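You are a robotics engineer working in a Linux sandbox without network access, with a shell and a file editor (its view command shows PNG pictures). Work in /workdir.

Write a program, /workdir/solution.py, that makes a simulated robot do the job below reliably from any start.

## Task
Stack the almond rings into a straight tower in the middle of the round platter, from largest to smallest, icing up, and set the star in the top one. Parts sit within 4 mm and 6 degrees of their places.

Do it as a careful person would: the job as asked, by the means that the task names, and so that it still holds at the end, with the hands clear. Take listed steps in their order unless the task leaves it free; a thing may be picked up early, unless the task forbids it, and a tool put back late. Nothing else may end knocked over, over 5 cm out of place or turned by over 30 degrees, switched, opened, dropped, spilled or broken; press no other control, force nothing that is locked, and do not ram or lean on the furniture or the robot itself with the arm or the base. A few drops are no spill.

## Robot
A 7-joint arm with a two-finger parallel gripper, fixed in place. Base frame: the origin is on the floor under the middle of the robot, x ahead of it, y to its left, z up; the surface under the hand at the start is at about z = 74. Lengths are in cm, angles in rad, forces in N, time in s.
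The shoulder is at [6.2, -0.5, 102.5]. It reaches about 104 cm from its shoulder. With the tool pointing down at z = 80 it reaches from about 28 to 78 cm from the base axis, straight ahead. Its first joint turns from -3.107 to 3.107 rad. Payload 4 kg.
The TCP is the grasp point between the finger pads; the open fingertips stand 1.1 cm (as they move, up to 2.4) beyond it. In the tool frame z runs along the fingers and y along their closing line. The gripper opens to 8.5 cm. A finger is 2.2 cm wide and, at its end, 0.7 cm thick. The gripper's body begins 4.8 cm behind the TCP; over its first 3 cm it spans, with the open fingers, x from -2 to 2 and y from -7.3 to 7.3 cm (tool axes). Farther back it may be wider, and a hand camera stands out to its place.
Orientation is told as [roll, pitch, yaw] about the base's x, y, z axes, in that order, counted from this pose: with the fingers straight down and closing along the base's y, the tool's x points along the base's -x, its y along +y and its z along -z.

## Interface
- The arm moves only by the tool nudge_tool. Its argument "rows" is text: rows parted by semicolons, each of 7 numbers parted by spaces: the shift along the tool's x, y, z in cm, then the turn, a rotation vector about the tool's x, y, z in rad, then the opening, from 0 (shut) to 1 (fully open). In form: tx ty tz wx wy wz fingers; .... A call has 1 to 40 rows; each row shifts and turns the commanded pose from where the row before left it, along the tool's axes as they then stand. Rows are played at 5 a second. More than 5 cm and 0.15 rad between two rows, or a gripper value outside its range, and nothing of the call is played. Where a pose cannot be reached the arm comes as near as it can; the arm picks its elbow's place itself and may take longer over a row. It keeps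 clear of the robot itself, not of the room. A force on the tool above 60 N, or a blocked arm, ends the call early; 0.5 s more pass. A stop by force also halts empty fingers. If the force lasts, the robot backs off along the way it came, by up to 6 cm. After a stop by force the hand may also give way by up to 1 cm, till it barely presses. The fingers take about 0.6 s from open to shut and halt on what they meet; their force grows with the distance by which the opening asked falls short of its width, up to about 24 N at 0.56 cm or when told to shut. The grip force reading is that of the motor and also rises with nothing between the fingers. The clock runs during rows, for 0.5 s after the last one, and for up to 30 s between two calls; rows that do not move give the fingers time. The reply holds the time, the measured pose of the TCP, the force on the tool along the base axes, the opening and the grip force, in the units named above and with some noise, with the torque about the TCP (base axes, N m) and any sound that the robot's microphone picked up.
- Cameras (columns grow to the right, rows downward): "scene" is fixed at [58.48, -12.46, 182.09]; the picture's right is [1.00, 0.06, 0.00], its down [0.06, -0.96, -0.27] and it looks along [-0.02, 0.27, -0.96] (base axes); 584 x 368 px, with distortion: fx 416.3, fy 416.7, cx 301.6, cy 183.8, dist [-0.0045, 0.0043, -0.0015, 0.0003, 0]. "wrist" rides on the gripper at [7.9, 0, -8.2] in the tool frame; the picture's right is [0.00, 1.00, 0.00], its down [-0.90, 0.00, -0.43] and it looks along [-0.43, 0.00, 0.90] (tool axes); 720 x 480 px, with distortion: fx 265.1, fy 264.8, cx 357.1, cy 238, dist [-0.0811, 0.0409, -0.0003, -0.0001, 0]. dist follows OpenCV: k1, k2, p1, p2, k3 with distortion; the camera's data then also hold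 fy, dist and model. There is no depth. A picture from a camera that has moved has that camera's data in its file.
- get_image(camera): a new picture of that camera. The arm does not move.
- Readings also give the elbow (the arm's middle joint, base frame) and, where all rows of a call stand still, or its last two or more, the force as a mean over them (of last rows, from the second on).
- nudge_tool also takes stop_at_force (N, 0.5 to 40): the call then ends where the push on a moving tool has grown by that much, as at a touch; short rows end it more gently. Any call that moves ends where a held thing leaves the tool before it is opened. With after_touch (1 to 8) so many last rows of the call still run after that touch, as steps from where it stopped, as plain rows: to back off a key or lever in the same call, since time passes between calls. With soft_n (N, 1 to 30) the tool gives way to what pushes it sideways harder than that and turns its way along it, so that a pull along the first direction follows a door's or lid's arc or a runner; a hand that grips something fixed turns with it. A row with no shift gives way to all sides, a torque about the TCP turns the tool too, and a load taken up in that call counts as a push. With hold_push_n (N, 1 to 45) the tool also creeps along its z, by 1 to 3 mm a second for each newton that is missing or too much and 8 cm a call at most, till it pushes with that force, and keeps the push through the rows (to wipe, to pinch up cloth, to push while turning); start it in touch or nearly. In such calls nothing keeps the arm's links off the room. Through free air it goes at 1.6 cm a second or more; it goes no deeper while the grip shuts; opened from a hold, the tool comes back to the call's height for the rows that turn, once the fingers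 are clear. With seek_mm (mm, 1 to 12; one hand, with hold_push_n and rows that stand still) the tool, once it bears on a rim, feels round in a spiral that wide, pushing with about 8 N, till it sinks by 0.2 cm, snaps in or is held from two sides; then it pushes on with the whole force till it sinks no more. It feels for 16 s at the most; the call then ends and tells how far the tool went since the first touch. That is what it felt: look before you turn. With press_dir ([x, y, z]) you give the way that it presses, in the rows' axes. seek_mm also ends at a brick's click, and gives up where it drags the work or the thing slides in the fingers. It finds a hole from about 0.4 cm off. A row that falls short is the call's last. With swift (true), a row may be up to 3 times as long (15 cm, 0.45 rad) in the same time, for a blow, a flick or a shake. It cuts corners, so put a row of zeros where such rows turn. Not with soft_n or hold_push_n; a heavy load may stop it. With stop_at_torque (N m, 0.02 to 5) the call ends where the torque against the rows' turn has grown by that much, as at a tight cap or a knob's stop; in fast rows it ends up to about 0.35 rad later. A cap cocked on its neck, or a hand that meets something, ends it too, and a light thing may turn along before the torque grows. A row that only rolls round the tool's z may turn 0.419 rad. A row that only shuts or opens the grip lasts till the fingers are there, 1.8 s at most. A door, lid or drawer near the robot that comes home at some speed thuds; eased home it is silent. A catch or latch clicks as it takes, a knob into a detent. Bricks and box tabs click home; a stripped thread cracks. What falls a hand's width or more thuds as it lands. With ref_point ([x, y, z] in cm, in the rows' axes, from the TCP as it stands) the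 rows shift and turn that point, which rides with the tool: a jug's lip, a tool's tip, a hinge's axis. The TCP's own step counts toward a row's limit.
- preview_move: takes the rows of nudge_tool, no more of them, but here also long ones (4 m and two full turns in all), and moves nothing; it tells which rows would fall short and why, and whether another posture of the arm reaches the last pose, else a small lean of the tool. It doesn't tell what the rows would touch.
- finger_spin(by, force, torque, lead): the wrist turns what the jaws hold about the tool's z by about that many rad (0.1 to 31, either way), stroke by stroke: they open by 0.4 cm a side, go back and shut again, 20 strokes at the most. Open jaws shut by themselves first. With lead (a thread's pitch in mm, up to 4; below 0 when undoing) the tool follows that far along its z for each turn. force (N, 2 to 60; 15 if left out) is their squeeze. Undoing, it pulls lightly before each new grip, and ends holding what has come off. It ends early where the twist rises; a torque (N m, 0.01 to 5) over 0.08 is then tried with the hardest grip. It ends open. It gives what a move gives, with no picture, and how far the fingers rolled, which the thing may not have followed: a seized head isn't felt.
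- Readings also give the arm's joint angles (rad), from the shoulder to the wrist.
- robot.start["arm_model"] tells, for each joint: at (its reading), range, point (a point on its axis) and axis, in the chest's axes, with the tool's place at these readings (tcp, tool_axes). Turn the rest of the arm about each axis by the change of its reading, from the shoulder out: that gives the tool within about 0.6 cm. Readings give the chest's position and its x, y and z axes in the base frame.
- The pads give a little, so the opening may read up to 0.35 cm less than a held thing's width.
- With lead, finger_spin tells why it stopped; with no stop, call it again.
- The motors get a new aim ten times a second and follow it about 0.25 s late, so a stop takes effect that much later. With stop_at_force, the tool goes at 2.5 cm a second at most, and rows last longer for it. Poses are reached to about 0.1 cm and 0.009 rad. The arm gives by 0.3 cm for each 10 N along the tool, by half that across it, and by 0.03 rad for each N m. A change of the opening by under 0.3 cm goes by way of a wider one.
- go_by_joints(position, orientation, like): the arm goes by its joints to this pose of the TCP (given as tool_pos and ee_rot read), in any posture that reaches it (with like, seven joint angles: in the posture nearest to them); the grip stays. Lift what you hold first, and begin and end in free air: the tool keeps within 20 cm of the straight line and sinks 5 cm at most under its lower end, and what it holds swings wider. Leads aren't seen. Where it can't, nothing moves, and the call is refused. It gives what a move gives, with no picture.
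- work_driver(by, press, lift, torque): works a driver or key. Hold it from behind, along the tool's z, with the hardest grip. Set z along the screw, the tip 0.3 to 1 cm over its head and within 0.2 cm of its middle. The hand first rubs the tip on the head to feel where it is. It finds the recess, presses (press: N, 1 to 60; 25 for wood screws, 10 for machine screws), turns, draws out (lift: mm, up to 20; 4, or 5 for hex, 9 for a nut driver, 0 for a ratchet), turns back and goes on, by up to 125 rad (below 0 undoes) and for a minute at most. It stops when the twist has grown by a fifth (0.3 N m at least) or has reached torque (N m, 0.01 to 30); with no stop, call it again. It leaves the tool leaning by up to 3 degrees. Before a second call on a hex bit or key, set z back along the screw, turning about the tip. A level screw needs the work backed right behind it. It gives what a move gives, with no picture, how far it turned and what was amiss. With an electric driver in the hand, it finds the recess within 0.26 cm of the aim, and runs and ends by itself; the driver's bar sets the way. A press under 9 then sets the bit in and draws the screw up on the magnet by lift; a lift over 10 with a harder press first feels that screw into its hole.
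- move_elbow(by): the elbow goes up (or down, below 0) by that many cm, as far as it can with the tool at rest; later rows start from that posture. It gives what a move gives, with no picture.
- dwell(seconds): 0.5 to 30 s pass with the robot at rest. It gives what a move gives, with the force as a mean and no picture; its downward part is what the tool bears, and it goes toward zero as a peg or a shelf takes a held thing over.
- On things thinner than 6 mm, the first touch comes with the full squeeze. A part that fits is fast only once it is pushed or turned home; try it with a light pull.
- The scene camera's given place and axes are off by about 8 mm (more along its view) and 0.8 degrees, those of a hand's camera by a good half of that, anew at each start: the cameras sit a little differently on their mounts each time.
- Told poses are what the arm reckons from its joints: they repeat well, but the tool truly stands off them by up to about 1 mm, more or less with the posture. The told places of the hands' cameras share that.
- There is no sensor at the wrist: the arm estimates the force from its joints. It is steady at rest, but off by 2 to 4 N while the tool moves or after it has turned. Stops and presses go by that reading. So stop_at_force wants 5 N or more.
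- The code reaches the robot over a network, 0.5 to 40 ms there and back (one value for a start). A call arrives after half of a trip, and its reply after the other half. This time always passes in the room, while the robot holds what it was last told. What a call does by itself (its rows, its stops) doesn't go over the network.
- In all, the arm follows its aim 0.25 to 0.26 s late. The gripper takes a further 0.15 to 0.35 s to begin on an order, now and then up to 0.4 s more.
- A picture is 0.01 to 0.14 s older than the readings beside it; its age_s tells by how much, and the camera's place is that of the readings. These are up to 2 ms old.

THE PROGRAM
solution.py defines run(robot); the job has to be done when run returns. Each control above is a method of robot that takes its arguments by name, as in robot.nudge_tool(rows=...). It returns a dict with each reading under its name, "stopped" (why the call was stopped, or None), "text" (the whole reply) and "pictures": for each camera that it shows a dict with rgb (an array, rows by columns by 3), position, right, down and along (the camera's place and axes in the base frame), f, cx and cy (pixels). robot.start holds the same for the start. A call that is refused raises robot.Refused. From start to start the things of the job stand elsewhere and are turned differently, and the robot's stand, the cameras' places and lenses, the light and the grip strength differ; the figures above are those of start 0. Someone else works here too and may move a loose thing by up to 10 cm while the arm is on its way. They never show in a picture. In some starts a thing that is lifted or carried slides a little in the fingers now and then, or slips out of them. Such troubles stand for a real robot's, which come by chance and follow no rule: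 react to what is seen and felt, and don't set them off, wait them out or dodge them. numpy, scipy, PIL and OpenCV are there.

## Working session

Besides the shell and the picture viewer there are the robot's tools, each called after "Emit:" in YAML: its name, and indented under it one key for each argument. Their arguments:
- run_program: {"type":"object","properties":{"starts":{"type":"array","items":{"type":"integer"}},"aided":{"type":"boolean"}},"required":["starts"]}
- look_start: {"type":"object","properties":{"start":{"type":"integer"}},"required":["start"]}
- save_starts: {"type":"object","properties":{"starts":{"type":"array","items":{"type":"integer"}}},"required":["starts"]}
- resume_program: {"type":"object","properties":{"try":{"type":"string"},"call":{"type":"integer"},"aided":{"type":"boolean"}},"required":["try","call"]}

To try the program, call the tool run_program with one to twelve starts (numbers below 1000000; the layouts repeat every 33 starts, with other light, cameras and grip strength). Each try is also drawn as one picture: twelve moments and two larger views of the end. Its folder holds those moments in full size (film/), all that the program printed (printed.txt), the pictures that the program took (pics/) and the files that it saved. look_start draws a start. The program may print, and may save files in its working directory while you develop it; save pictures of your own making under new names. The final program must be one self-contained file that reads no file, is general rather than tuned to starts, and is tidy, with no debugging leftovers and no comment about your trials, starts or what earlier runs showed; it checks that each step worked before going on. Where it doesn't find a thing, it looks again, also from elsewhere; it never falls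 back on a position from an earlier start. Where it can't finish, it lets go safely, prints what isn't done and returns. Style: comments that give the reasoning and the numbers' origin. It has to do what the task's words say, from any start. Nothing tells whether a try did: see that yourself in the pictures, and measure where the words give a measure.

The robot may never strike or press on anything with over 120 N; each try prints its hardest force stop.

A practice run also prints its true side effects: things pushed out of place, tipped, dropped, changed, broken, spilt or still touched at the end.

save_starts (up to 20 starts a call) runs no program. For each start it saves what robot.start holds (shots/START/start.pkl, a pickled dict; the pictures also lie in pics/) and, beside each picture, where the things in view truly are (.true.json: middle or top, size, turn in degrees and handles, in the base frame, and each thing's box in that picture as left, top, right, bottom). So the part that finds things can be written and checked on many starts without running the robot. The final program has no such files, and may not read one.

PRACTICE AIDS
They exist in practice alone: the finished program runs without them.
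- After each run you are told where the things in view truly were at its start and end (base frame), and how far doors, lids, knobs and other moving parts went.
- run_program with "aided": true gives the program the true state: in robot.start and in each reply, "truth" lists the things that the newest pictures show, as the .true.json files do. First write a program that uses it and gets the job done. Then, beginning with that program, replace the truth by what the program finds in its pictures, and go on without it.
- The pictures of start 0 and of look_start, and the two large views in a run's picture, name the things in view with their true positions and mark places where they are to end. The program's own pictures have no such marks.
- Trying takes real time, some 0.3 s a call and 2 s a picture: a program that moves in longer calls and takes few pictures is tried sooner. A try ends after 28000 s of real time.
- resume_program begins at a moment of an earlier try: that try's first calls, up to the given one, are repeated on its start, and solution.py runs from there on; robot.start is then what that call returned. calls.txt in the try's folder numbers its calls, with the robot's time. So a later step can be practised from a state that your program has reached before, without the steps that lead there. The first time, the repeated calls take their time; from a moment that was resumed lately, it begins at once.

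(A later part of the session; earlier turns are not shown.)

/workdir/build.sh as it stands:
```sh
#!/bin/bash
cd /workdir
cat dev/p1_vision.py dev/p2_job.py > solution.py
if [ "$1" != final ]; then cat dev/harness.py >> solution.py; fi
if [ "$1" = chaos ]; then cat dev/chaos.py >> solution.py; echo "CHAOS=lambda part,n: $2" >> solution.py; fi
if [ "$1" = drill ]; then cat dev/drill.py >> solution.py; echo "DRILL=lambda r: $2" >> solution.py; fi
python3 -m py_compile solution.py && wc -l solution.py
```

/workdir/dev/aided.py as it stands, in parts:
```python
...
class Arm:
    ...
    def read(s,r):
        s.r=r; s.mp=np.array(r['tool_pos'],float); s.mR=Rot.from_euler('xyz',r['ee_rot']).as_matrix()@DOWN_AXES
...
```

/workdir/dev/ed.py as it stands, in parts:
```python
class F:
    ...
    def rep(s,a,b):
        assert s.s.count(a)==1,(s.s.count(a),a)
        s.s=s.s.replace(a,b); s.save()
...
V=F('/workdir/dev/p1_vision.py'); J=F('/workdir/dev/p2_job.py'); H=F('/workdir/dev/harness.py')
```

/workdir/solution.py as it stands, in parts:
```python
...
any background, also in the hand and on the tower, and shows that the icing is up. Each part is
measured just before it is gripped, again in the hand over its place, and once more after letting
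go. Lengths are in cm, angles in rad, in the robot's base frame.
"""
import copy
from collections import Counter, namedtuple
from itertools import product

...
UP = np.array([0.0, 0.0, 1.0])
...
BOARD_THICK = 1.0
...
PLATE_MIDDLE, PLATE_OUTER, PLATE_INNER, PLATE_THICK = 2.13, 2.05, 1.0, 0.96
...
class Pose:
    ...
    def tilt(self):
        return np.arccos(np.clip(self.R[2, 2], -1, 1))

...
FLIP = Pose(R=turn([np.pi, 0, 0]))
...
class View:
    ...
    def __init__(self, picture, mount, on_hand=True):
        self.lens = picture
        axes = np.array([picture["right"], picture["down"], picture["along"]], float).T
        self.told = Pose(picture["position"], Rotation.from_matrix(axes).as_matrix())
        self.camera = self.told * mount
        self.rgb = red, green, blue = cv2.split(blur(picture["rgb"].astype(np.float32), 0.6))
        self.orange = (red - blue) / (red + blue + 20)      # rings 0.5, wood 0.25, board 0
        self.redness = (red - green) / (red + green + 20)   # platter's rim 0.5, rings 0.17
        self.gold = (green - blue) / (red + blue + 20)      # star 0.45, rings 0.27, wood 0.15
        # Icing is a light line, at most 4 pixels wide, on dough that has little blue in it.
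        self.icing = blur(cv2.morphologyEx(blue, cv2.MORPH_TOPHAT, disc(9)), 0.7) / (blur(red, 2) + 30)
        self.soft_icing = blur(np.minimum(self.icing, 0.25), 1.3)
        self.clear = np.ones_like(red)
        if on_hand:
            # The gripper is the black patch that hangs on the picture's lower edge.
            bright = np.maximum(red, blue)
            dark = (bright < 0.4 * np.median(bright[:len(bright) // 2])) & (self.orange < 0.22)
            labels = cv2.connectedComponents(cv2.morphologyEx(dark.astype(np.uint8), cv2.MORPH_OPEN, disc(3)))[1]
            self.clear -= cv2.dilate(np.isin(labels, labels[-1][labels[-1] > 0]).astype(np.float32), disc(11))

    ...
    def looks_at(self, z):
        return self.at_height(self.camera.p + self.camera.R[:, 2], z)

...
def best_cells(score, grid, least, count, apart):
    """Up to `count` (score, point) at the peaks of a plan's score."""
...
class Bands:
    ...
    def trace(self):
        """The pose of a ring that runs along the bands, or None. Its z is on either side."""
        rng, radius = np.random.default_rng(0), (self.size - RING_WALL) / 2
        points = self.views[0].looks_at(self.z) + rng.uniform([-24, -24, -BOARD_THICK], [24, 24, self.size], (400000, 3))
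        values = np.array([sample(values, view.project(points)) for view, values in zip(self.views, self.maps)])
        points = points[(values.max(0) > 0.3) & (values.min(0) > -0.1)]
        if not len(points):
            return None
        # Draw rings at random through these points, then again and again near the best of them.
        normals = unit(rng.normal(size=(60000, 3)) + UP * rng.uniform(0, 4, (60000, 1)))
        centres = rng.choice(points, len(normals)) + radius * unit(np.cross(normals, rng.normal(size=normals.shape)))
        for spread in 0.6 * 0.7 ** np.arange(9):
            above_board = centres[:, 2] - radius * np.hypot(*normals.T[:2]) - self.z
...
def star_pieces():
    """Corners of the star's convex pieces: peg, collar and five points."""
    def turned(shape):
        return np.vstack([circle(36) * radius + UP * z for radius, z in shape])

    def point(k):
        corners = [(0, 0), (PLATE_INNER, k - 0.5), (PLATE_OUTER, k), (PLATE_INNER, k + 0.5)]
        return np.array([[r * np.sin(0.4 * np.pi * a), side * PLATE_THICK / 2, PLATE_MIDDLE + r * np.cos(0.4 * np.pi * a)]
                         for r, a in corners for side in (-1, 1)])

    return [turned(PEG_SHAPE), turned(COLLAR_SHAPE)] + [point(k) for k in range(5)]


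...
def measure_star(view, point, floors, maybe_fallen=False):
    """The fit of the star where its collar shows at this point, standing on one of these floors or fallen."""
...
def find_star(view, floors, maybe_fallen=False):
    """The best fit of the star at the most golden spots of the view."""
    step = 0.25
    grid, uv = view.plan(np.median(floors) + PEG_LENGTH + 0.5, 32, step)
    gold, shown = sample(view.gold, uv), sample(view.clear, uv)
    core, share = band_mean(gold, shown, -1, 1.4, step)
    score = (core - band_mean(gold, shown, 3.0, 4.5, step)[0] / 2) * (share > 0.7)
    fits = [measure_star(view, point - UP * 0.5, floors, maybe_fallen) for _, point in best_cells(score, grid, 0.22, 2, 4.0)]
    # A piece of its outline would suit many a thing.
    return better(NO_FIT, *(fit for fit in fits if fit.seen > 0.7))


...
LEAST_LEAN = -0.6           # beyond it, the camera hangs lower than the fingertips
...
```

```bash
cd /workdir && sed -n 1,400p dev/p2_job.py
```

```text
# ---- The hand and the arm ----

FULL_OPENING = 8.5
HALF_FINGER = 1.1           # half a finger's width
UPPER_ARM, FOREARM, HAND_LENGTH = 42.1, 31.4, 31.0      # by the arm's model; the hand from wrist joint to TCP
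WRIST_RANGE = (26.0, 71.0)  # from the shoulder: 2 cm inside what the elbow allows
# The wrist's joints end at 3.05, 2.04 and 3.05; the place that the elbow takes uses up some of that.
MOST_TWIST, MOST_BEND = 2.3, 1.85
GUARD = 10                  # N; in motion the force estimate is off by up to 4
TOLD_AXES = [-1, 1, -1]     # signs of the tool's axes where roll, pitch and yaw read zero
LEAST_LEAN = -0.6           # beyond it, the camera hangs lower than the fingertips
FALLEN = 0.45               # a part tilted more than this is laid down upright first, and gripped anew

# The width that the pads meet, and the opening with which they come down.
Jaws = namedtuple("Jaws", "width opening")


def hand_axes(heading, lean=0.0):
    """Tool axes with the camera toward `heading` and the fingers leaning that way from straight down."""
    x = way(heading) * np.cos(lean) + UP * np.sin(lean)
    z = way(heading) * np.sin(lean) - UP * np.cos(lean)
    return np.stack([x, np.cross(z, x), z], 1)


def fingertips(width):
    """How far they stand beyond the TCP. They swing on links of 5.7 cm: 1.1 when open, 2.4 when shut."""
    return np.sqrt(5.7 ** 2 - (width / 2 - 0.6) ** 2) - 3.29


def hand_balls(width):
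    """Balls that cover the hand with some room to spare: 0.3 cm at the fingertips, 1 to 2 farther back."""
    tip, side = fingertips(width), width / 2
    half = [[-0.6, side + 0.35, tip - 0.7, 0.75], [0.6, side + 0.35, tip - 0.7, 0.75],
            [0, side + 1.0, tip - 3.4, 2.0], [0, side + 1.5, -4.0, 2.8],    # a finger's links
            [0, 4.0, -8.0, 4.5], [7.9, 2.0, -8.2, 4.0]]                     # body, camera
    wrist = [[0, 0, -back, 6.0] for back in (15, 23, HAND_LENGTH)]
    return np.vstack([half, np.multiply(half, [1, -1, 1, 1]), wrist])


def lowest_point(tool, balls):
    return (tool.place(balls[:, :3])[:, 2] - balls[:, 3]).min()


def upright_lean(in_hand):
    """How the hand has to lean for a part, held in this pose, to be upright."""
    return np.arctan2(in_hand.R[0, 2], -in_hand.R[2, 2])


def jaws_for(part, pose):
    if part == STAR:
        # A fallen star may be rolled any way, which to a grip across its collar is all the same.
        return Jaws(2 * COLLAR_RADIUS, 5.5) if pose.tilt() > FALLEN else Jaws(PLATE_THICK, 3.5)
    if part > FULL_OPENING - 1:
        # Too wide for the hand, so its wall is pinched. A ring nested in it leaves a gap of 2.1 cm.
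        return Jaws(RING_WALL, 3.0)
    return Jaws(part, min(part + 1.4, FULL_OPENING))


def grips(part, pose, bearing):
    """Tool poses that grip a part, which lies at this bearing from the shoulder."""
    width, fallen = jaws_for(part, pose).width, pose.tilt() > FALLEN
    # The hand comes at a ring's upper face and follows a tilt, unless that is within the noise.
    face = pose * FLIP if part != STAR and pose.tilt() > np.pi / 2 else pose
    frame = Pose(pose.p, turn(-face.righting() * (face.tilt() > 0.05)))
    if width == PLATE_THICK:
        headings = np.arctan2(pose.R[1, 0], pose.R[0, 0]) + np.array([0, np.pi])
    else:
        headings = bearing + np.arange(-3.0, 3.21, 0.2)
    # Beyond 1 rad a finger no longer fits into a ring.
    least, most = (-0.35, 0.6) if not fallen else (-2.5, 2.5) if part == STAR else (-1.0, 1.0)
    for heading, lean in product(headings, np.arange(least, most + 0.01, 0.05)):
        axes = hand_axes(heading, lean)
        if part == STAR:
            # On the plate, a leaning finger's corner still clears the collar.
            tips = UP * COLLAR_THICK / 2 + 0.6 * axes[:, 2] if fallen else UP * (COLLAR_THICK + 0.9)
        else:
            # The lowest corner stays 2 mm over the ring's underside. Of a leaning pad, only the
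            # stretch that reaches past the ring's bulge grips, so that stretch is centred.
            slope = max(abs(np.tan(lean)), 1e-3)
            middle = (min(2 * HALF_FINGER, 0.45 / slope) - 0.45 * slope) / 2
            tips = (UP * (0.2 - RING_THICK / 2 + HALF_FINGER * abs(np.sin(lean)))
                    + way(heading) * np.sign(lean) * (HALF_FINGER * np.cos(lean) - middle))
        for aside in np.array([1, -1]) * (part - RING_WALL) / 2 if width == RING_WALL else [0]:
            yield frame * Pose(tips + axes[:, 1] * aside - axes[:, 2] * fingertips(width), axes)


def rows_between(first, second):
    """A move's length in rows, a tenth under the most that a row may do (5 cm, 0.15 rad)."""
    return max(np.linalg.norm(second.p - first.p) / 4.5, np.linalg.norm(turn_between(first.R, second.R)) / 0.135)


class Arm:
    """Turns poses in the base frame into the relative rows that the robot takes."""

    def __init__(self, robot):
        self.robot = robot
        start = robot.start
        self.note(start)
        self.aim = self.tool
        self.opening = min(self.width, FULL_OPENING)
        self.shoulder = start["chest position"] + np.dot(start["arm_model"]["point"][1], start["chest axes"])

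    def note(self, reply):
        self.tool = Pose(reply["tool_pos"], Rotation.from_euler("xyz", reply["ee_rot"]).as_matrix() * TOLD_AXES)
        self.width = reply["gripper_width"]
        self.elbow = np.array(reply["elbow"])
        self.joints = reply["joint angles"]

    def bearing(self, point):
        return np.arctan2(point[1] - self.shoulder[1], point[0] - self.shoulder[0])

    def twist(self, tool):
        """The camera's heading against the arm's bearing, which is about the last joint's angle."""
        return wrap(np.arctan2(tool.R[0, 1], -tool.R[1, 1]) - self.bearing(tool.p))

    def wrist(self, tool):
        """The wrist joint's place from the shoulder."""
        return tool.p - HAND_LENGTH * tool.R[:, 2] - self.shoulder

    def strain(self, tool):
        """How awkward this pose is for the arm, elbow up; infinite unless room is left in all its joints."""
        wrist = self.wrist(tool)
        span = np.linalg.norm(wrist)
        if not WRIST_RANGE[0] < span < WRIST_RANGE[1]:
            return np.inf
        forearm_lean = (np.arccos(-wrist[2] / span)
                        - np.arccos((span ** 2 + FOREARM ** 2 - UPPER_ARM ** 2) / (2 * span * FOREARM)))
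        axes = hand_axes(np.arctan2(wrist[1], wrist[0]), forearm_lean).T @ tool.R
        bend = np.arccos(np.clip(axes[2, 2], -1, 1))
        twists = np.abs([np.arctan2(axes[1, 2], -axes[0, 2]), np.arctan2(axes[2, 1], axes[2, 0]), self.twist(tool)])
        # A forearm that points back would bring the wrist down beside the robot's own stand.
        if forearm_lean < -0.2 or bend > MOST_BEND or twists.max() > MOST_TWIST:
            return np.inf
        # A wrist that is almost straight may bend through.
        return 0.2 * twists[2] + 5 * max(0.4 - bend, 0)

    def reaches(self, tool):
        return self.strain(tool) < np.inf

    def drawn_in(self, tool):
        """The pose, shifted level into the wrist's range: a stretched arm may fold up again the wrong way."""
        wrist = self.wrist(tool)
        out = np.hypot(*wrist[:2])
        limits = np.sqrt(np.maximum(np.square(WRIST_RANGE) - wrist[2] ** 2, 0))
        return tool.moved(unit(wrist * [1, 1, 0]) * (np.clip(out, *limits) - out))

    def play(self, poses, **options):
        """One row for each pose. False if the robot stopped short."""
        for first in range(0, len(poses), 40):
            rows = []
            for pose in poses[first:first + 40]:
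                step = self.aim.inverse() * pose
                numbers = [*step.p, *turn_between(np.eye(3), step.R), self.opening / FULL_OPENING]
                rows.append(" ".join(f"{number:.5f}" for number in numbers))
                self.aim = pose
            reply = self.robot.nudge_tool(rows="; ".join(rows), **options)
            self.note(reply)
            # A row that falls short ends the call too, with no reason given.
            if reply["stopped"] or rows_between(self.aim, self.tool) > 0.35:
                self.aim = self.tool
                return False
        # Summed rows drift, and a reading carries up to 1.5 mm of the joints' sticking: within that,
        # each is trusted by half.
        self.aim = self.aim.toward(self.tool, 0.5 if np.linalg.norm(self.aim.p - self.tool.p) < 0.2 else 1.0)
        return True

    def straighten(self):
        """Take the plain posture, elbow up, well above the table.

        The arm may start with its shoulder turned back to front. Rows can't undo that, and would
        soon run the first joint into its end.
        """
        here = self.bearing(self.tool.p)
        for radius, turned in product((40, 34, 46), (0, 0.4, -0.4)):
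            bearing = here + turned
            position = self.shoulder + radius * way(bearing) + UP * 5
            orientation = Rotation.from_matrix(hand_axes(bearing) * TOLD_AXES).as_euler("xyz")
            try:
                self.note(self.robot.go_by_joints(position=position.tolist(), orientation=orientation.tolist(),
                                                  like=[float(bearing), 0.3, 0, 1.5, 0, 1.3, 0]))
            except self.robot.Refused:
                continue
            self.aim = self.tool
            return

    def keep_posture(self):
        """Rows leave the posture to the arm. Undo what it may drift into, before a joint meets its end."""
        if self.joints[5] < -0.3 or abs(self.joints[4]) > 2.6:
            # The wrist has bent through to its other side. The way back by the joints swings wide.
            if self.glide(self.drawn_in(Pose([*self.aim.p[:2], self.shoulder[2] + 4], self.aim.R))):
                self.straighten()
        line = unit(self.wrist(self.tool))
        if unit(np.cross(line, self.elbow - self.shoulder)) @ unit(np.cross(line, UP)) < np.cos(0.9):
            # An elbow so far aside would sink on from there. 40 is the most that may be asked.
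            self.note(self.robot.move_elbow(by=40))
            self.aim = self.tool

    def follow(self, path, pace=1.0, **options):
        """Go through these poses, starting and ending gently, with rows of `pace` times full length."""
        path = [self.aim] + path
        marks = np.cumsum([0] + [rows_between(a, b) + 1e-6 for a, b in zip(path, path[1:])])
        # The eased speed peaks at 1.5 times its mean.
        t = np.linspace(0, 1, int(np.ceil(1.5 * marks[-1] / pace)) + 1)[1:]
        places = np.interp((3 - 2 * t) * t * t * marks[-1], marks, np.arange(len(path)))
        legs = np.minimum(places.astype(int), len(path) - 2)
        poses = [path[leg].toward(path[leg + 1], place - leg) for leg, place in zip(legs, places)]
        return self.play(poses + poses[-1:], **options)    # the last row lets the arm settle

    def glide(self, goal):
        return self.follow([goal], 0.6)

    def feel(self, goal, force=GUARD):
        """Go straight to the goal in short rows, or until something is touched."""
        return self.follow([goal], 0.13, stop_at_force=force)

    def rise(self, height):
        """Go straight up; where the arm is stretched out, as far as it can."""
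        goals = [self.aim.moved(UP * height * share) for share in (1.0, 0.75, 0.5)]
        return self.glide(next(filter(self.reaches, goals), goals[-1]))

    def set_fingers(self, opening):
        self.opening = opening
        self.play([self.aim])

    def route(self, goal):
        """Poses on the straight line to the goal, turning the way round that the last joint allows."""
        start = self.aim
        twist = self.joints[6] + wrap(self.twist(start) - self.joints[6])
        spin = UP * (self.twist(goal) - twist + wrap(self.bearing(goal.p) - self.bearing(start.p)))
        unspun = goal.moved(0, -spin)
        return [start.toward(unspun, t).moved(0, spin * t) for t in np.linspace(0, 1, 41)]


# ---- The job ----

HOVER = 6.0         # over the grip: the whole part is in sight, and the fingers clear the standing star
CARRY_GAP = 3.0     # over the tower: enough for a ring that has slid 1 cm and droops by as much
OFF_CENTRE, OFF_LEVEL = 0.3, 0.07       # the task's 4 mm and 6 degrees, less the error of measuring
ATTEMPTS = 10       # for each part


class Unfinished(Exception):
    """The job can't be taken further."""


def name(part):
    return "the star" if part == STAR else f"the {part} cm ring"


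def crowding(balls, obstacles):
    """How far in all these balls, coming from above, would cut into the obstacles."""
    apart = balls[:, None, :3] - obstacles[:, :3]
    apart[..., 2] = np.maximum(apart[..., 2], 0)
    return (balls[:, None, 3] + obstacles[:, 3] - np.linalg.norm(apart, axis=2)).max(1, initial=0).sum()


class Job:
    def __init__(self, robot):
        self.robot = robot
        self.arm = Arm(robot)
        self.mount = Pose()         # the hand camera's true pose against its told one
        self.eye = self.arm.tool.inverse() * View(robot.start["pictures"]["wrist"], self.mount).told
        self.board_z = TABLE_Z + BOARD_THICK
        self.platter = None         # the middle of its top
        self.bench = None           # on the board under the platter's first place, y toward the card
        self.cast = 0.0             # how orange the grey board looks in this light
        self.tower = {}             # part: pose, from the bottom up
        self.loose = {}             # part: pose where it was last seen
        self.held = None            # the part in the hand
        self.in_hand = None         # its pose in the tool frame
        self.jaws = None            # for the latest grip
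        self.star_match = STAR_POSSIBLE
        self.failed_grips = []      # where a finger was at grips that came to nothing
        self.attempts = Counter()
        self.doubted = set()
        self.searches = 0

    # -- Keeping clear of things --

    def obstacles(self, but=None):
        balls = [pose.place_balls(body_balls(part)) for part, pose in {**self.loose, **self.tower}.items()
                 if part != but]
        if self.platter is not None:
            rim = self.platter + circle(48) * (PLATTER_RADIUS - 0.6) - UP * 0.6
            balls.append(np.c_[rim, np.full(len(rim), 0.6)])
        return np.vstack(balls + [np.zeros((0, 4))])

    def moving_balls(self):
        """The hand, at the wider of its present and ordered opening, with what it holds."""
        balls = hand_balls(np.clip(self.arm.width, self.arm.opening, FULL_OPENING))
        return np.vstack([balls, self.in_hand.place_balls(body_balls(self.held))]) if self.held else balls

    def clears_card(self, balls):
        if self.bench is None:
            return True
        x, y, z = self.bench.inverse().place(balls[:, :3]).T
        room = (CARD_FOOT + CARD_SLOPE * z - y) / np.hypot(1, CARD_SLOPE) - balls[:, 3]
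        return np.all((room > 0) | (np.abs(x) > CARD_REACH))

    def easiest(self, options, balls, but=None):
        """Of (tool pose, cost) options, the one within reach that is cheapest and has the most room."""
        arm, obstacles = self.arm, self.obstacles(but)
        best, least = None, np.inf
        for tool, cost in sorted(options, key=lambda option: option[1]):
            if cost > least:
                break
            placed, cost = tool.place_balls(balls), cost + arm.strain(tool)
            if cost < least and self.clears_card(placed):
                cost += 0.02 * rows_between(arm.aim, tool) + 12 * crowding(placed, obstacles)
                if cost < least:
                    best, least = tool, cost
        return best

    def travel(self, goal):
        """Go to the goal. A hand that leans far is half righted on the way, or its wrist would sweep wide."""
        ends = [self.arm.aim, goal] if rows_between(self.arm.aim, goal) > 2 else []
        stops = [end.moved(UP * 8, 0.7 * (end * FLIP).righting()) for end in ends if (end * FLIP).tilt() > 0.95]
        return all(self.cross_to(stop) for stop in stops + [goal])

    def cross_to(self, goal):
        """Go over whatever lies between, no higher than needed: a part may fall."""
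        self.arm.keep_posture()
        route, obstacles, moving = self.arm.route(goal), self.obstacles(), self.moving_balls()
        lowest = []
        for pose in route:
            balls = pose.place_balls(moving)
            bottoms = balls[:, 2] - balls[:, 3]
            # The arm lags and cuts corners, hence 3 cm of room at the sides and 1.5 above.
            near = level_distance(balls[:, None, :3], obstacles[:, :3]) < balls[:, None, 3] + obstacles[:, 3] + 3
            tops = np.where(near, obstacles[:, 2] + obstacles[:, 3] + 1.5, 0).max(1, initial=0)
            # The star may have been moved anywhere on the board, so its height is always cleared.
            lowest.append(pose.p[2] + (np.maximum(tops, self.board_z + STAR_HEIGHT + 0.6) - bottoms).max())
        along = np.linspace(0, 4.5 * sum(map(rows_between, route, route[1:])), len(route))
        ramps = (np.array(lowest) - 1.5 * np.abs(along - along[:, None])).max(1)
        path = [self.arm.drawn_in(pose.moved(UP * max(z - pose.p[2], 0))) for pose, z in zip(route, ramps)]
        return self.arm.follow(path + [goal])

    # -- Looking --

    def look(self):
        return View(self.robot.get_image(camera="wrist")["pictures"]["wrist"], self.mount)

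    def look_at(self, point, distance, heading, lean=0.25):
        """A view of the point, with about this distance, heading and lean; None if the arm can't get there."""
        options = []
        for back, turned, leaned in product((0, 6, 12), np.arange(-1.5, 1.6, 0.25), np.arange(-0.2, 0.95, 0.1)):
            axes = hand_axes(heading + turned, leaned)
            tool = Pose(point - axes @ self.eye.place(UP * (distance + back)), axes)
            options.append((tool, 0.4 * back + abs(turned) + 3 * abs(leaned - lean)))
        # With 3 cm more room, since a lost ring may lie on the tower or lean on it.
        goal = self.easiest(options, self.moving_balls() + [0, 0, 0, 3])
        return self.look() if goal and self.travel(goal) else None

    def floors(self):
        return [self.board_z, self.board_z - BOARD_THICK]

    def survey(self, view):
        """Note where the parts in this view lie that aren't stacked yet."""
        sizes = [size for size in RINGS if size not in self.tower]
        self.loose.update(find_rings(view, sizes, self.board_z + RING_THICK / 2))
        star = find_star(view, self.floors())
        if star.match > min(self.star_match, STAR_LIKELY):
            self.loose[STAR], self.star_match = star.pose, star.match

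    def measure(self, view, part, pose):
        """The part's pose if it is at or near the one given, else None."""
        if part == STAR:
            on_tower = pose.p[2] > self.board_z + 6
            fit = measure_star(view, pose.p, [self.seat(STAR)[2] - PEG_LENGTH] if on_tower else self.floors(), True)
            # On the tower much of its outline is lost against the dough, but nothing else there is gold.
            return fit.pose if fit.match > (STAR_POSSIBLE if on_tower else STAR_LIKELY) and fit.seen > 0.5 else None
        fit = measure_ring(view, part, pose)
        return fit.pose if fit.match > LIKELY and fit.seen > 0.15 else None

    def examine(self, part):
        """Look from close by whether the part is where it is thought to be, and note what is about."""
        view, expected = self.look(), self.loose.pop(part)
        self.star_match = STAR_POSSIBLE if part == STAR else self.star_match
        self.survey(view)
        pose = self.measure(view, part, expected)
        if pose:
            self.loose[part] = pose

    def find_fallen(self, part, view):
        """The pose of a part that shows in this view but doesn't lie as it should, or None."""
        if part == STAR:
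            fit = find_star(view, self.floors(), maybe_fallen=True)
            if fit.match > STAR_LIKELY:
                view = self.look_at(fit.pose.p, 18, self.arm.bearing(fit.pose.p))
                fit = find_star(view, self.floors(), maybe_fallen=True) if view else NO_FIT
            return fit.pose if fit.match > STAR_LIKELY else None
        pose = find_ring_at_tower(view, part, self.platter)
        if pose:
            return pose
        z = self.board_z + RING_THICK / 2
        rough = Bands([view.without(self.obstacles())], part, z, self.cast).trace()
        # The rings printed on the card show along lines of sight that end behind its foot.
        if rough is None or not self.clears_card(np.r_[view.at_height(rough.p, z), 0][None]):
```

```bash
cd /workdir && sed -n 400,772p dev/p2_job.py
```

```text
        if rough is None or not self.clears_card(np.r_[view.at_height(rough.p, z), 0][None]):
            return None
        # From four sides, so that one view shows the face of a ring that stands on edge.
        views = [self.look_at(rough.p, 20, self.arm.bearing(rough.p) + turned, lean)
                 for turned, lean in ((-1.6, 0), (0, 0), (0, 0.9), (1.6, 0))]
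        views = [view for view in views if view]
        for view in views:
            self.survey(view)
        if part in self.loose or len(views) < 2:
            return self.loose.get(part)
        views = [view.without(self.obstacles()) for view in views]
        pose = Bands(views, part, z, self.cast).trace()
        return pose and settle_side(views, part, pose)

    def search(self, part, near):
        """Look from one place after another, beginning where the part was last, until it shows."""
        # Each search turns the hand differently, so that it hides and mistakes other things.
        self.searches += 1
        heading = np.arctan2(self.bench.R[1, 1], self.bench.R[0, 1]) + 0.4 * (self.searches % 3 - 1)
        # From 35 cm a view covers the board's depth and a good 50 cm of its length of 88.
        spots = [(x, -11, 35) for x in (0, -28, 28)] + [(x, y, 26) for y in (-20, 4) for x in (-44, -22, 0, 22, 44)]
        lookouts = [(self.bench.place(np.array([x, y, 0])), distance, heading) for x, y, distance in spots]
        # A part that wasn't seen before most likely lies as it should, so that is tried everywhere first.
        plain = lookouts if near is None else []
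        if near is not None:
            # The tower hides what lies behind it, and a ring that leans on it shows its icing only outward.
            side = np.arctan2(near[1] - self.platter[1], near[0] - self.platter[0])
            round_tower = [(self.platter + 17 * way(side + k), 22, heading) for k in (0, 1.2, -1.2, 2.4, -2.4)]
            lookouts = [(near, 24, heading), (near, 24, heading + 1.5)] + round_tower + lookouts
        for count, lookout in enumerate(plain + lookouts):
            view = self.look_at(*lookout)
            if view is None:
                continue
            self.survey(view)
            if part not in self.loose and count >= len(plain):
                pose = self.find_fallen(part, view)
                if pose:
                    self.loose[part] = pose
            if part in self.loose:
                return
        raise Unfinished(f"{name(part)} is nowhere to be seen")

    # -- The platter --

    def sight_platter(self):
        """Find the platter from above, trying first where the two cameras suggest it."""
        z = self.board_z + PLATTER_THICK
        views = [self.look(), View(self.robot.get_image(camera="scene")["pictures"]["scene"], Pose(), False)]
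        hints = [point for _, point in sorted((spot_platter(view, z) for view in views), key=lambda pair: -pair[0])]
        here = self.arm.bearing(self.arm.tool.p)
        hints += [self.arm.shoulder * [1, 1, 0] + 52 * way(here + k) + UP * z for k in (0, -0.7, 0.7)]
        for hint in hints:
            view = self.look_at(hint, 35, self.arm.bearing(hint))
            top = view and find_platter(view, z)
            if top is not None:
                self.platter = top
                return view
        raise Unfinished("the platter is nowhere to be seen")

    def touch_platter(self):
        """Its height, by a light touch in the middle; the noisy force may stop early, so two must agree."""
        arm = self.arm
        arm.opening = 0.0
        over = Pose(self.platter + UP * (fingertips(0) + 3), hand_axes(arm.bearing(self.platter)))
        heights = []
        for _ in range(6 if self.travel(over) else 0):
            if not arm.feel(over.moved(-UP * 6), 6):
                heights.append(arm.tool.p[2] - fingertips(0))
            arm.rise(1.0)
            if len(heights) > 1 and abs(heights[-1] - heights[-2]) < 0.1:
                return np.mean(heights[-2:])
        raise Unfinished("the platter can't be felt where it is seen")

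    def set_up(self):
        """Find the platter and the lie of the board, and calibrate the hand camera on the platter."""
        self.arm.straighten()
        for _ in range(4):
            view = self.sight_platter()
            if self.bench is None:
                back = board_bearing(view, self.board_z, self.arm.bearing(self.platter))
                self.bench = Pose([*self.platter[:2], self.board_z], turn(UP * (back - np.pi / 2)))
            self.platter = view.at_height(self.platter, self.touch_platter())
            self.arm.opening = FULL_OPENING
            # Turning the hand tells the camera's offset from the platter's place, two distances tell
            # its tilt from its offset, and a platter off to one side shows its roll.
            bearing, views = self.arm.bearing(self.platter), []
            for turned, distance, aside in ((-1.6, 19, -4), (0, 17, 6), (0, 30, -10), (1.6, 19, 4)):
                heading = bearing + turned
                views.append(self.look_at(self.platter + aside * way(heading + np.pi / 2), distance, heading, 0.0))
            mount, top, misfit = calibrate([view for view in views if view], self.platter)
            # A larger misfit (pixels) means that the platter was moved meanwhile.
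            if all(views) and misfit < 0.6:
                self.mount, self.platter, self.board_z = mount, top, top[2] - PLATTER_THICK
                around = top - UP * PLATTER_THICK + RIM * (PLATTER_RADIUS + 1.5)
                self.cast = np.median(sample(views[2].orange, views[2].project(around[views[2].sees(around)])))
                return
        raise Unfinished("the camera can't be calibrated on the platter")

    def platter_stayed(self, view):
        """Check the platter's place; if it was moved, note the new one, the tower with it."""
        top = fit_platter(view, self.platter)
        if top is not None and level_distance(top, self.platter) < 0.25:
            return True
        for _ in range(3):
            rough = find_platter(view, self.platter[2])
            top = None if rough is None else fit_platter(view, view.at_height(rough, self.platter[2]))
            if top is not None:
                self.tower = {part: pose.moved(top - self.platter) for part, pose in self.tower.items()}
                self.platter = top
                return False
            self.arm.rise(7.0)
            view = self.look()
        raise Unfinished("the platter is no longer to be seen")

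    # -- Stacking --

    def seat(self, part):
        """Where the part's frame belongs. The star's peg has to meet the top ring's own hole."""
        if part == STAR:
            return np.r_[self.tower[RINGS[-1]].p[:2], self.platter[2] + len(RINGS) * RING_THICK]
        return self.platter + UP * RING_THICK * (RINGS.index(part) + 0.5)

    def in_place(self, part, pose):
        # Setting down is good to 1.5 mm, so a part that is near the limit is worth another attempt.
        seat, limit = self.seat(part), OFF_CENTRE - 0.1 * (self.attempts[part] <= 3)
        return level_distance(pose.p, seat) < limit and abs(pose.p[2] - seat[2]) < 0.5 and pose.tilt() < OFF_LEVEL

    def plan_grip(self, part):
        pose = self.loose[part]
        width, opening = jaws_for(part, pose)
        hand, floor = hand_balls(width), min(self.board_z, underside(part, pose)) - 0.1
        options = []
        for tool in grips(part, pose, self.arm.bearing(pose.p)):
            if lowest_point(tool, hand) > floor and self.arm.reaches(tool.moved(UP * HOVER)):
                tips = tool.place(UP * fingertips(width))
                finger = tool.place(np.array([0, width / 2, 0]))
                repeats = sum(np.linalg.norm(finger - failed) < 1.5 for failed in self.failed_grips)
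                # The hand should lean little, now and when the part is upright, and then not with its
                # camera below it. A tilted ring's high side has room under it.
                lean = upright_lean(tool.inverse() * pose)
                cost = 3 * (tool * FLIP).tilt() ** 2 + 4 * abs(lean) + 8 * max(abs(lean) - 0.6, 0) + 8 * (lean < LEAST_LEAN)
                options.append((tool, cost * (1 + 0.2 * repeats) + 0.4 * repeats - 0.8 * min(tips[2] - pose.p[2], 1)))
        return self.easiest(options, hand_balls(opening), part)

    def approach(self, part):
        """Bring the hand over the part, until it is seen from there at the place where it was expected."""
        last = self.arm.tool.p * [1, 1, 0] + UP * self.board_z if self.attempts[part] > 1 else None
        for _ in range(ATTEMPTS):
            sought = part not in self.loose
            if sought:
                self.search(part, last)
            pose, grip = self.loose[part], self.plan_grip(part)
            last = pose.p
            if grip is None:
                del self.loose[part]
                continue
            self.arm.opening = jaws_for(part, pose).opening
            # A fallen part shows badly from over the grip, so what the search has just measured stands.
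            if sought and pose.tilt() > FALLEN:
                return
            self.travel(grip.moved(UP * HOVER))
            self.examine(part)
            if part in self.loose and np.linalg.norm(self.loose[part].p - last) < 0.6 and self.plan_grip(part):
                return
        raise Unfinished(f"the hand can't get at {name(part)}")

    def holding(self):
        """Whether the pads still meet the part; they give, and a ring's wall is uneven, by 0.35 cm."""
        if self.held and abs(self.arm.width - self.jaws.width) > 0.6:
            self.held = None
        return self.held is not None

    def pick(self, part):
        """Grip the part and lift it. True if it came along."""
        arm, pose, grip = self.arm, self.loose[part], self.plan_grip(part)
        self.jaws = jaws_for(part, pose)
        arm.opening = self.jaws.opening
        # On a tilted part the last stretch runs along the fingers, so that they pass its sides.
        path = [grip * Pose(-UP * 2.5), grip] if pose.tilt() > 0.05 else [grip]
        if not self.travel(path[0].moved(UP * (grip.p[2] + HOVER - path[0].p[2]))):
            return False
        all(arm.feel(goal) for goal in path)
        if np.linalg.norm(arm.tool.p - grip.p) < 0.4:
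            self.held, self.in_hand = part, arm.tool.inverse() * pose
            if self.jaws.width != RING_WALL:
                self.in_hand.p[1] = 0       # the pads centre it
            arm.set_fingers(0.0)
            if self.holding() and arm.rise(HOVER) and self.holding():
                del self.loose[part]
                return True
        self.failed_grips.append(grip.place(np.array([0, self.jaws.width / 2, 0])))
        self.let_go(2.5 * (pose.tilt() > FALLEN))
        return False

    def let_go(self, back_out=0.0):
        """Open and rise, after drawing the fingers back that far from a part that would hang on them."""
        self.held = None
        self.arm.set_fingers(self.jaws.opening)
        if back_out:
            self.arm.glide(self.arm.aim * Pose(-UP * back_out))
        self.arm.rise(HOVER)

    def look_in_hand(self):
        """Measure the held part, which may have slid; returns the view of what lies beyond it."""
        view, expected = self.look(), self.arm.tool * self.in_hand
        if self.held == STAR:
            fit = match_star(view, [expected.moved(-UP * slid) for slid in (0, 0.3, 0.6, 0.9)], 0, PINCHED, 4)
            pose = fit.pose if fit.match > STAR_POSSIBLE else expected
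        else:
            pose = self.measure(view, self.held, expected) or expected
        self.in_hand = self.arm.tool.inverse() * pose
        return view.without(pose.place_balls(body_balls(self.held)))

    def carry(self, point):
        """Bring the held part over the point, upright and spun as suits the arm. True if it arrived."""
        gap = CARRY_GAP + (PEG_LENGTH if self.held == STAR else 0)
        options = []
        for spin in np.arange(24) * np.pi / 12:
            tool = Pose(point + UP * gap, self.bench.R @ turn(UP * spin)) * self.in_hand.inverse()
            if self.arm.reaches(tool.moved(-UP * gap)):
                # The card shows the star facing the front.
                options.append((tool, 3 * abs(np.sin(spin)) if self.held == STAR else 0))
        goal = self.easiest(options, self.moving_balls())
        return goal is not None and self.travel(goal) and self.holding()

    def upright_at(self, point):
        """The tool pose that has the held part upright at the point, by the least turn from now."""
        pose = self.arm.tool * self.in_hand
        return pose.moved(point - pose.p, pose.righting()) * self.in_hand.inverse()

    def set_down(self, point):
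        """Lower the held part to the point and let go. True unless it was lost or met something early."""
        arm, part = self.arm, self.held
        gap = 0.7 + (PEG_LENGTH if part == STAR else 0)
        # Measured again just over its place, where little is left that could go wrong.
        if not (arm.feel(self.upright_at(point + UP * gap)) and self.holding()):
            return False
        self.look_in_hand()
        arm.glide(self.upright_at(point + UP * gap))
        goal = self.upright_at(point + UP * 0.03)
        arm.feel(goal)
        if not self.holding() or arm.tool.p[2] - goal.p[2] > 0.45:
            return False
        self.loose[part] = arm.tool * self.in_hand
        self.let_go()
        return True

    def plan_laying(self):
        """The tool pose that has the held part on a free patch of the board, as upright as it can be."""
        part, obstacles, hand = self.held, self.obstacles(), hand_balls(self.jaws.opening)
        radius = PLATE_OUTER if part == STAR else part / 2
        # Well inside the board, which reaches 21 cm in front of the platter's middle and 12 behind.
        spots = self.bench.place(np.array([[x, y, 0] for x in range(-33, 34, 3) for y in range(-12, 4, 3)]))
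        spots[:, 2] = self.board_z
        room = np.minimum((level_distance(spots[:, None], obstacles[:, :3]) - obstacles[:, 3]).min(1),
                          level_distance(spots, self.platter) - PLATTER_RADIUS) - radius
        costs = level_distance(spots, self.arm.shoulder) / 30 - 2 * np.minimum(room, 3)
        # The hand leans till it is almost level, or to the other side till its camera nears the board.
        wanted, options = upright_lean(self.in_hand), []
        leans = np.clip(wanted, LEAST_LEAN - 0.35 * (wanted < -1.9), np.arange(1.05, 1.5, 0.1))
        for heading, lean in product(np.arange(36) * np.pi / 18, np.unique(leans)):
            tool = Pose(R=hand_axes(heading, lean))
            pose = tool * self.in_hand
            # A part that stands aslant falls about its foot, and should then lie on the spot.
            middle = pose.R[:, 2] * radius * np.tan(min(pose.tilt(), np.pi / 2) / 2)
            tool = tool.moved(np.r_[(middle - pose.p)[:2], -underside(part, pose)])
            drop = max(-lowest_point(tool, hand), 0)
            # A ring falls the right way from 1.2 rad, or nearly; the star only stands if upright.
            cost = drop + 8 * max(pose.tilt(), 1.2 * (part != STAR and abs(wanted) > 1.9))
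            for spot, spot_cost in zip(spots[room > room.max() - 12], costs[room > room.max() - 12]):
                # Should the star fall again, it is best gripped with its top away from the robot.
                outward = pose.R[:, 2] @ way(self.arm.bearing(spot)) * (part == STAR)
                options.append((tool.moved(spot + UP * drop), cost + spot_cost - 2 * outward))
        return self.easiest(options, hand)

    def put_aside(self):
        """Lay the held part on the board. A ring held upside down is set on edge so as to fall icing up."""
        arm, part, goal = self.arm, self.held, self.plan_laying()
        if not (goal and self.travel(goal.moved(UP * CARRY_GAP))):
            # Wherever the arm is stuck, the part is at least lowered till it touches.
            goal = arm.aim.moved(UP * (self.board_z - underside(part, arm.aim * self.in_hand)))
        if self.holding():
            arm.feel(goal)
            pose = arm.tool * self.in_hand
            self.loose[part] = Pose([*pose.p[:2], self.board_z - underside(part, Pose())])
            arm.set_fingers(self.jaws.opening)
            if part != STAR and pose.tilt() > FALLEN:
                # It tips onto the fingers. They draw back and grow steeper, since it would hang on level ones.
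                hand = arm.aim * FLIP
                steeper = arm.aim.moved(0, unit(hand.righting()) * max(hand.tilt() - 0.85, 0))
                arm.glide(arm.drawn_in(steeper.moved(-0.9 * part * unit(arm.aim.R[:, 2] * [1, 1, 0]))))
        self.let_go()

    def top_stayed(self, view):
        """Check the tower's top ring; one that is off its place, or isn't seen, counts as loose again."""
        if not self.tower:
            return True
        top = list(self.tower)[-1]
        for rise in (0, 7):
            # The held part may hide it, but not from higher up: the camera is 8 cm to the side.
            if rise:
                self.arm.rise(rise)
                view = self.look_in_hand()
            pose = self.measure(view, top, self.tower[top])
            if pose and level_distance(pose.p, self.seat(top)) < OFF_CENTRE:
                return True
        # With the hand empty it is seen better, so what was found then isn't doubted a second time.
        if top in self.doubted:
            return True
        self.doubted.add(top)
        self.loose[top] = pose or self.tower[top]
        del self.tower[top]
        return False

    def deliver(self, part):
        """Take the held part to the tower and set it down. True if it was let go there."""
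        for _ in range(4):
            if not self.carry(self.seat(part)):
                break
            view = self.look_in_hand()
            if not self.platter_stayed(view):
                continue
            if not self.top_stayed(view):
                break
            if self.set_down(self.seat(part)):
                return True
            if not self.holding():
                break
        if self.holding():
            self.put_aside()
        else:
            self.let_go()
        return False

    def advance(self, part):
        """One attempt to bring the part to its place. It joins the tower only once it is seen there."""
        self.attempts[part] += 1
        if self.attempts[part] > ATTEMPTS:
            raise Unfinished(f"{name(part)} wouldn't stay in the hand or in its place")
        self.approach(part)
        pose = self.loose[part]
        if not self.in_place(part, pose):
            if not self.pick(part):
                return
            if pose.tilt() > FALLEN:
                self.put_aside()
                return
            if not self.deliver(part):
                return
            self.examine(part)
        if part in self.loose and self.in_place(part, self.loose[part]):
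            self.tower[part] = self.loose.pop(part)

    def withdraw(self):
        """Leave the hand empty and well above everything."""
        if self.holding():
            self.put_aside()
        self.arm.rise(5.0)


def run(robot):
    job = Job(robot)
    try:
        try:
            job.set_up()
            while len(job.tower) < len(PARTS):
                job.advance(PARTS[len(job.tower)])
        finally:
            job.withdraw()
    except (Unfinished, robot.Refused) as reason:
        print(f"Stopped: {reason}.")
    missing = [name(part) for part in PARTS if part not in job.tower]
    print("Not in place: " + ", ".join(missing) + "." if missing else "All rings and the star are in place.")
```

```bash
cd /workdir && awk 'length>120{print FILENAME": "FNR": "length}' dev/p1_vision.py dev/p2_job.py; ./build.sh final; python3 -m pyflakes solution.py 2>&1 | head; python3 - <<'E'
import ast,re,collections
src=open('solution.py').read()
t=ast.parse(src)
names=[]
for n in ast.walk(t):
    if isinstance(n,(ast.FunctionDef,ast.ClassDef)): names.append(n.name)
for n in t.body:
    if isinstance(n,ast.Assign):
        for x in ast.walk(n.targets[0]):
            if isinstance(x,ast.Name): names.append(x.id)
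    if isinstance(n,(ast.Import,ast.ImportFrom)):
        for a in n.names: names.append(a.asname or a.name)
for n in ast.walk(t):
    if isinstance(n,ast.Attribute) and isinstance(n.ctx,ast.Store): names.append(n.attr)
for k in sorted(set(names)):
    c=len(re.findall(r'\b'+re.escape(k)+r'\b',src))
    if c<2: print('once:',k)
E
cat dev/ed.py
```

```text
dev/p1_vision.py: 490: 121
dev/p1_vision.py: 655: 122
dev/p1_vision.py: 764: 125
dev/p2_job.py: 540: 124
1538 solution.py
python3.13: No module named pyflakes
once: __mul__
class F:
    def __init__(s,p): s.p=p; s.s=open(p).read()
    def rep(s,a,b):
        assert s.s.count(a)==1,(s.s.count(a),a)
        s.s=s.s.replace(a,b); s.save()
    def between(s,a,b,new):
        i=s.s.index(a); j=s.s.index(b,i); s.s=s.s[:i]+new+s.s[j:]; s.save()
    def save(s): open(s.p,'w').write(s.s)
V=F('/workdir/dev/p1_vision.py'); J=F('/workdir/dev/p2_job.py'); H=F('/workdir/dev/harness.py')
```

```bash
cd /workdir && cat > /tmp/e.py <<'E'
import sys; sys.path.insert(0,'dev')
from ed import *
V.rep('''measured just before it is gripped, again in the hand over its place, and once more after letting
go. Lengths are in cm, angles in rad, in the robot's base frame.
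''','''measured just before it is gripped, again in the hand over its place, and once more after letting
go. A part that was moved or has slipped out is looked for and gripped anew; one that lies on edge
or upside down is first laid on the board the right way up.

Lengths are in cm, angles in rad, in the robot's base frame.
''')
V.rep("# rings 0.5, wood 0.25, board 0","# rings 0.4 to 0.5, wood 0.25, board 0")
V.rep('''        points = self.views[0].looks_at(self.z) + rng.uniform([-24, -24, -BOARD_THICK], [24, 24, self.size], (400000, 3))
''','''        points = rng.uniform([-24, -24, -BOARD_THICK], [24, 24, self.size], (400000, 3))
        points += self.views[0].looks_at(self.z)
''')
V.rep('''        return np.array([[r * np.sin(0.4 * np.pi * a), side * PLATE_THICK / 2, PLATE_MIDDLE + r * np.cos(0.4 * np.pi * a)]
                         for r, a in corners for side in (-1, 1)])
''','''        return np.array([[r * np.sin(fifth * a), side * PLATE_THICK / 2, PLATE_MIDDLE + r * np.cos(fifth * a)]
                         for r, a in corners for side in (-1, 1)])
''')
V.rep('''    """Corners of the star's convex pieces: peg, collar and five points."""
    def turned(shape):''','''    """Corners of the star's convex pieces: peg, collar and five points."""
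    fifth = 2 * np.pi / 5

    def turned(shape):''')
V.rep('''    fits = [measure_star(view, point - UP * 0.5, floors, maybe_fallen) for _, point in best_cells(score, grid, 0.22, 2, 4.0)]
''','''    spots = best_cells(score, grid, 0.22, 2, 4.0)
    fits = [measure_star(view, point - UP * 0.5, floors, maybe_fallen) for _, point in spots]
''')
J.rep('''                cost = 3 * (tool * FLIP).tilt() ** 2 + 4 * abs(lean) + 8 * max(abs(lean) - 0.6, 0) + 8 * (lean < LEAST_LEAN)
''','''                cost = (3 * (tool * FLIP).tilt() ** 2 + 4 * abs(lean) + 8 * max(abs(lean) - 0.6, 0)
                        + 8 * (lean < LEAST_LEAN))
''')
E
python3 /tmp/e.py && ./build.sh final && awk 'length>120' solution.py | wc -l && grep -n -i -E "start [0-9]|trial|earlier run|debug|TODO|tried|seen once|open\(" solution.py; md5sum solution.py; cp solution.py dev/v2_final_a.py
```

```text
1546 solution.py
0
1195:        # A part that wasn't seen before most likely lies as it should, so that is tried everywhere first.
ef508e5869fa39ed54fd6c2de0f1463d  solution.py
```

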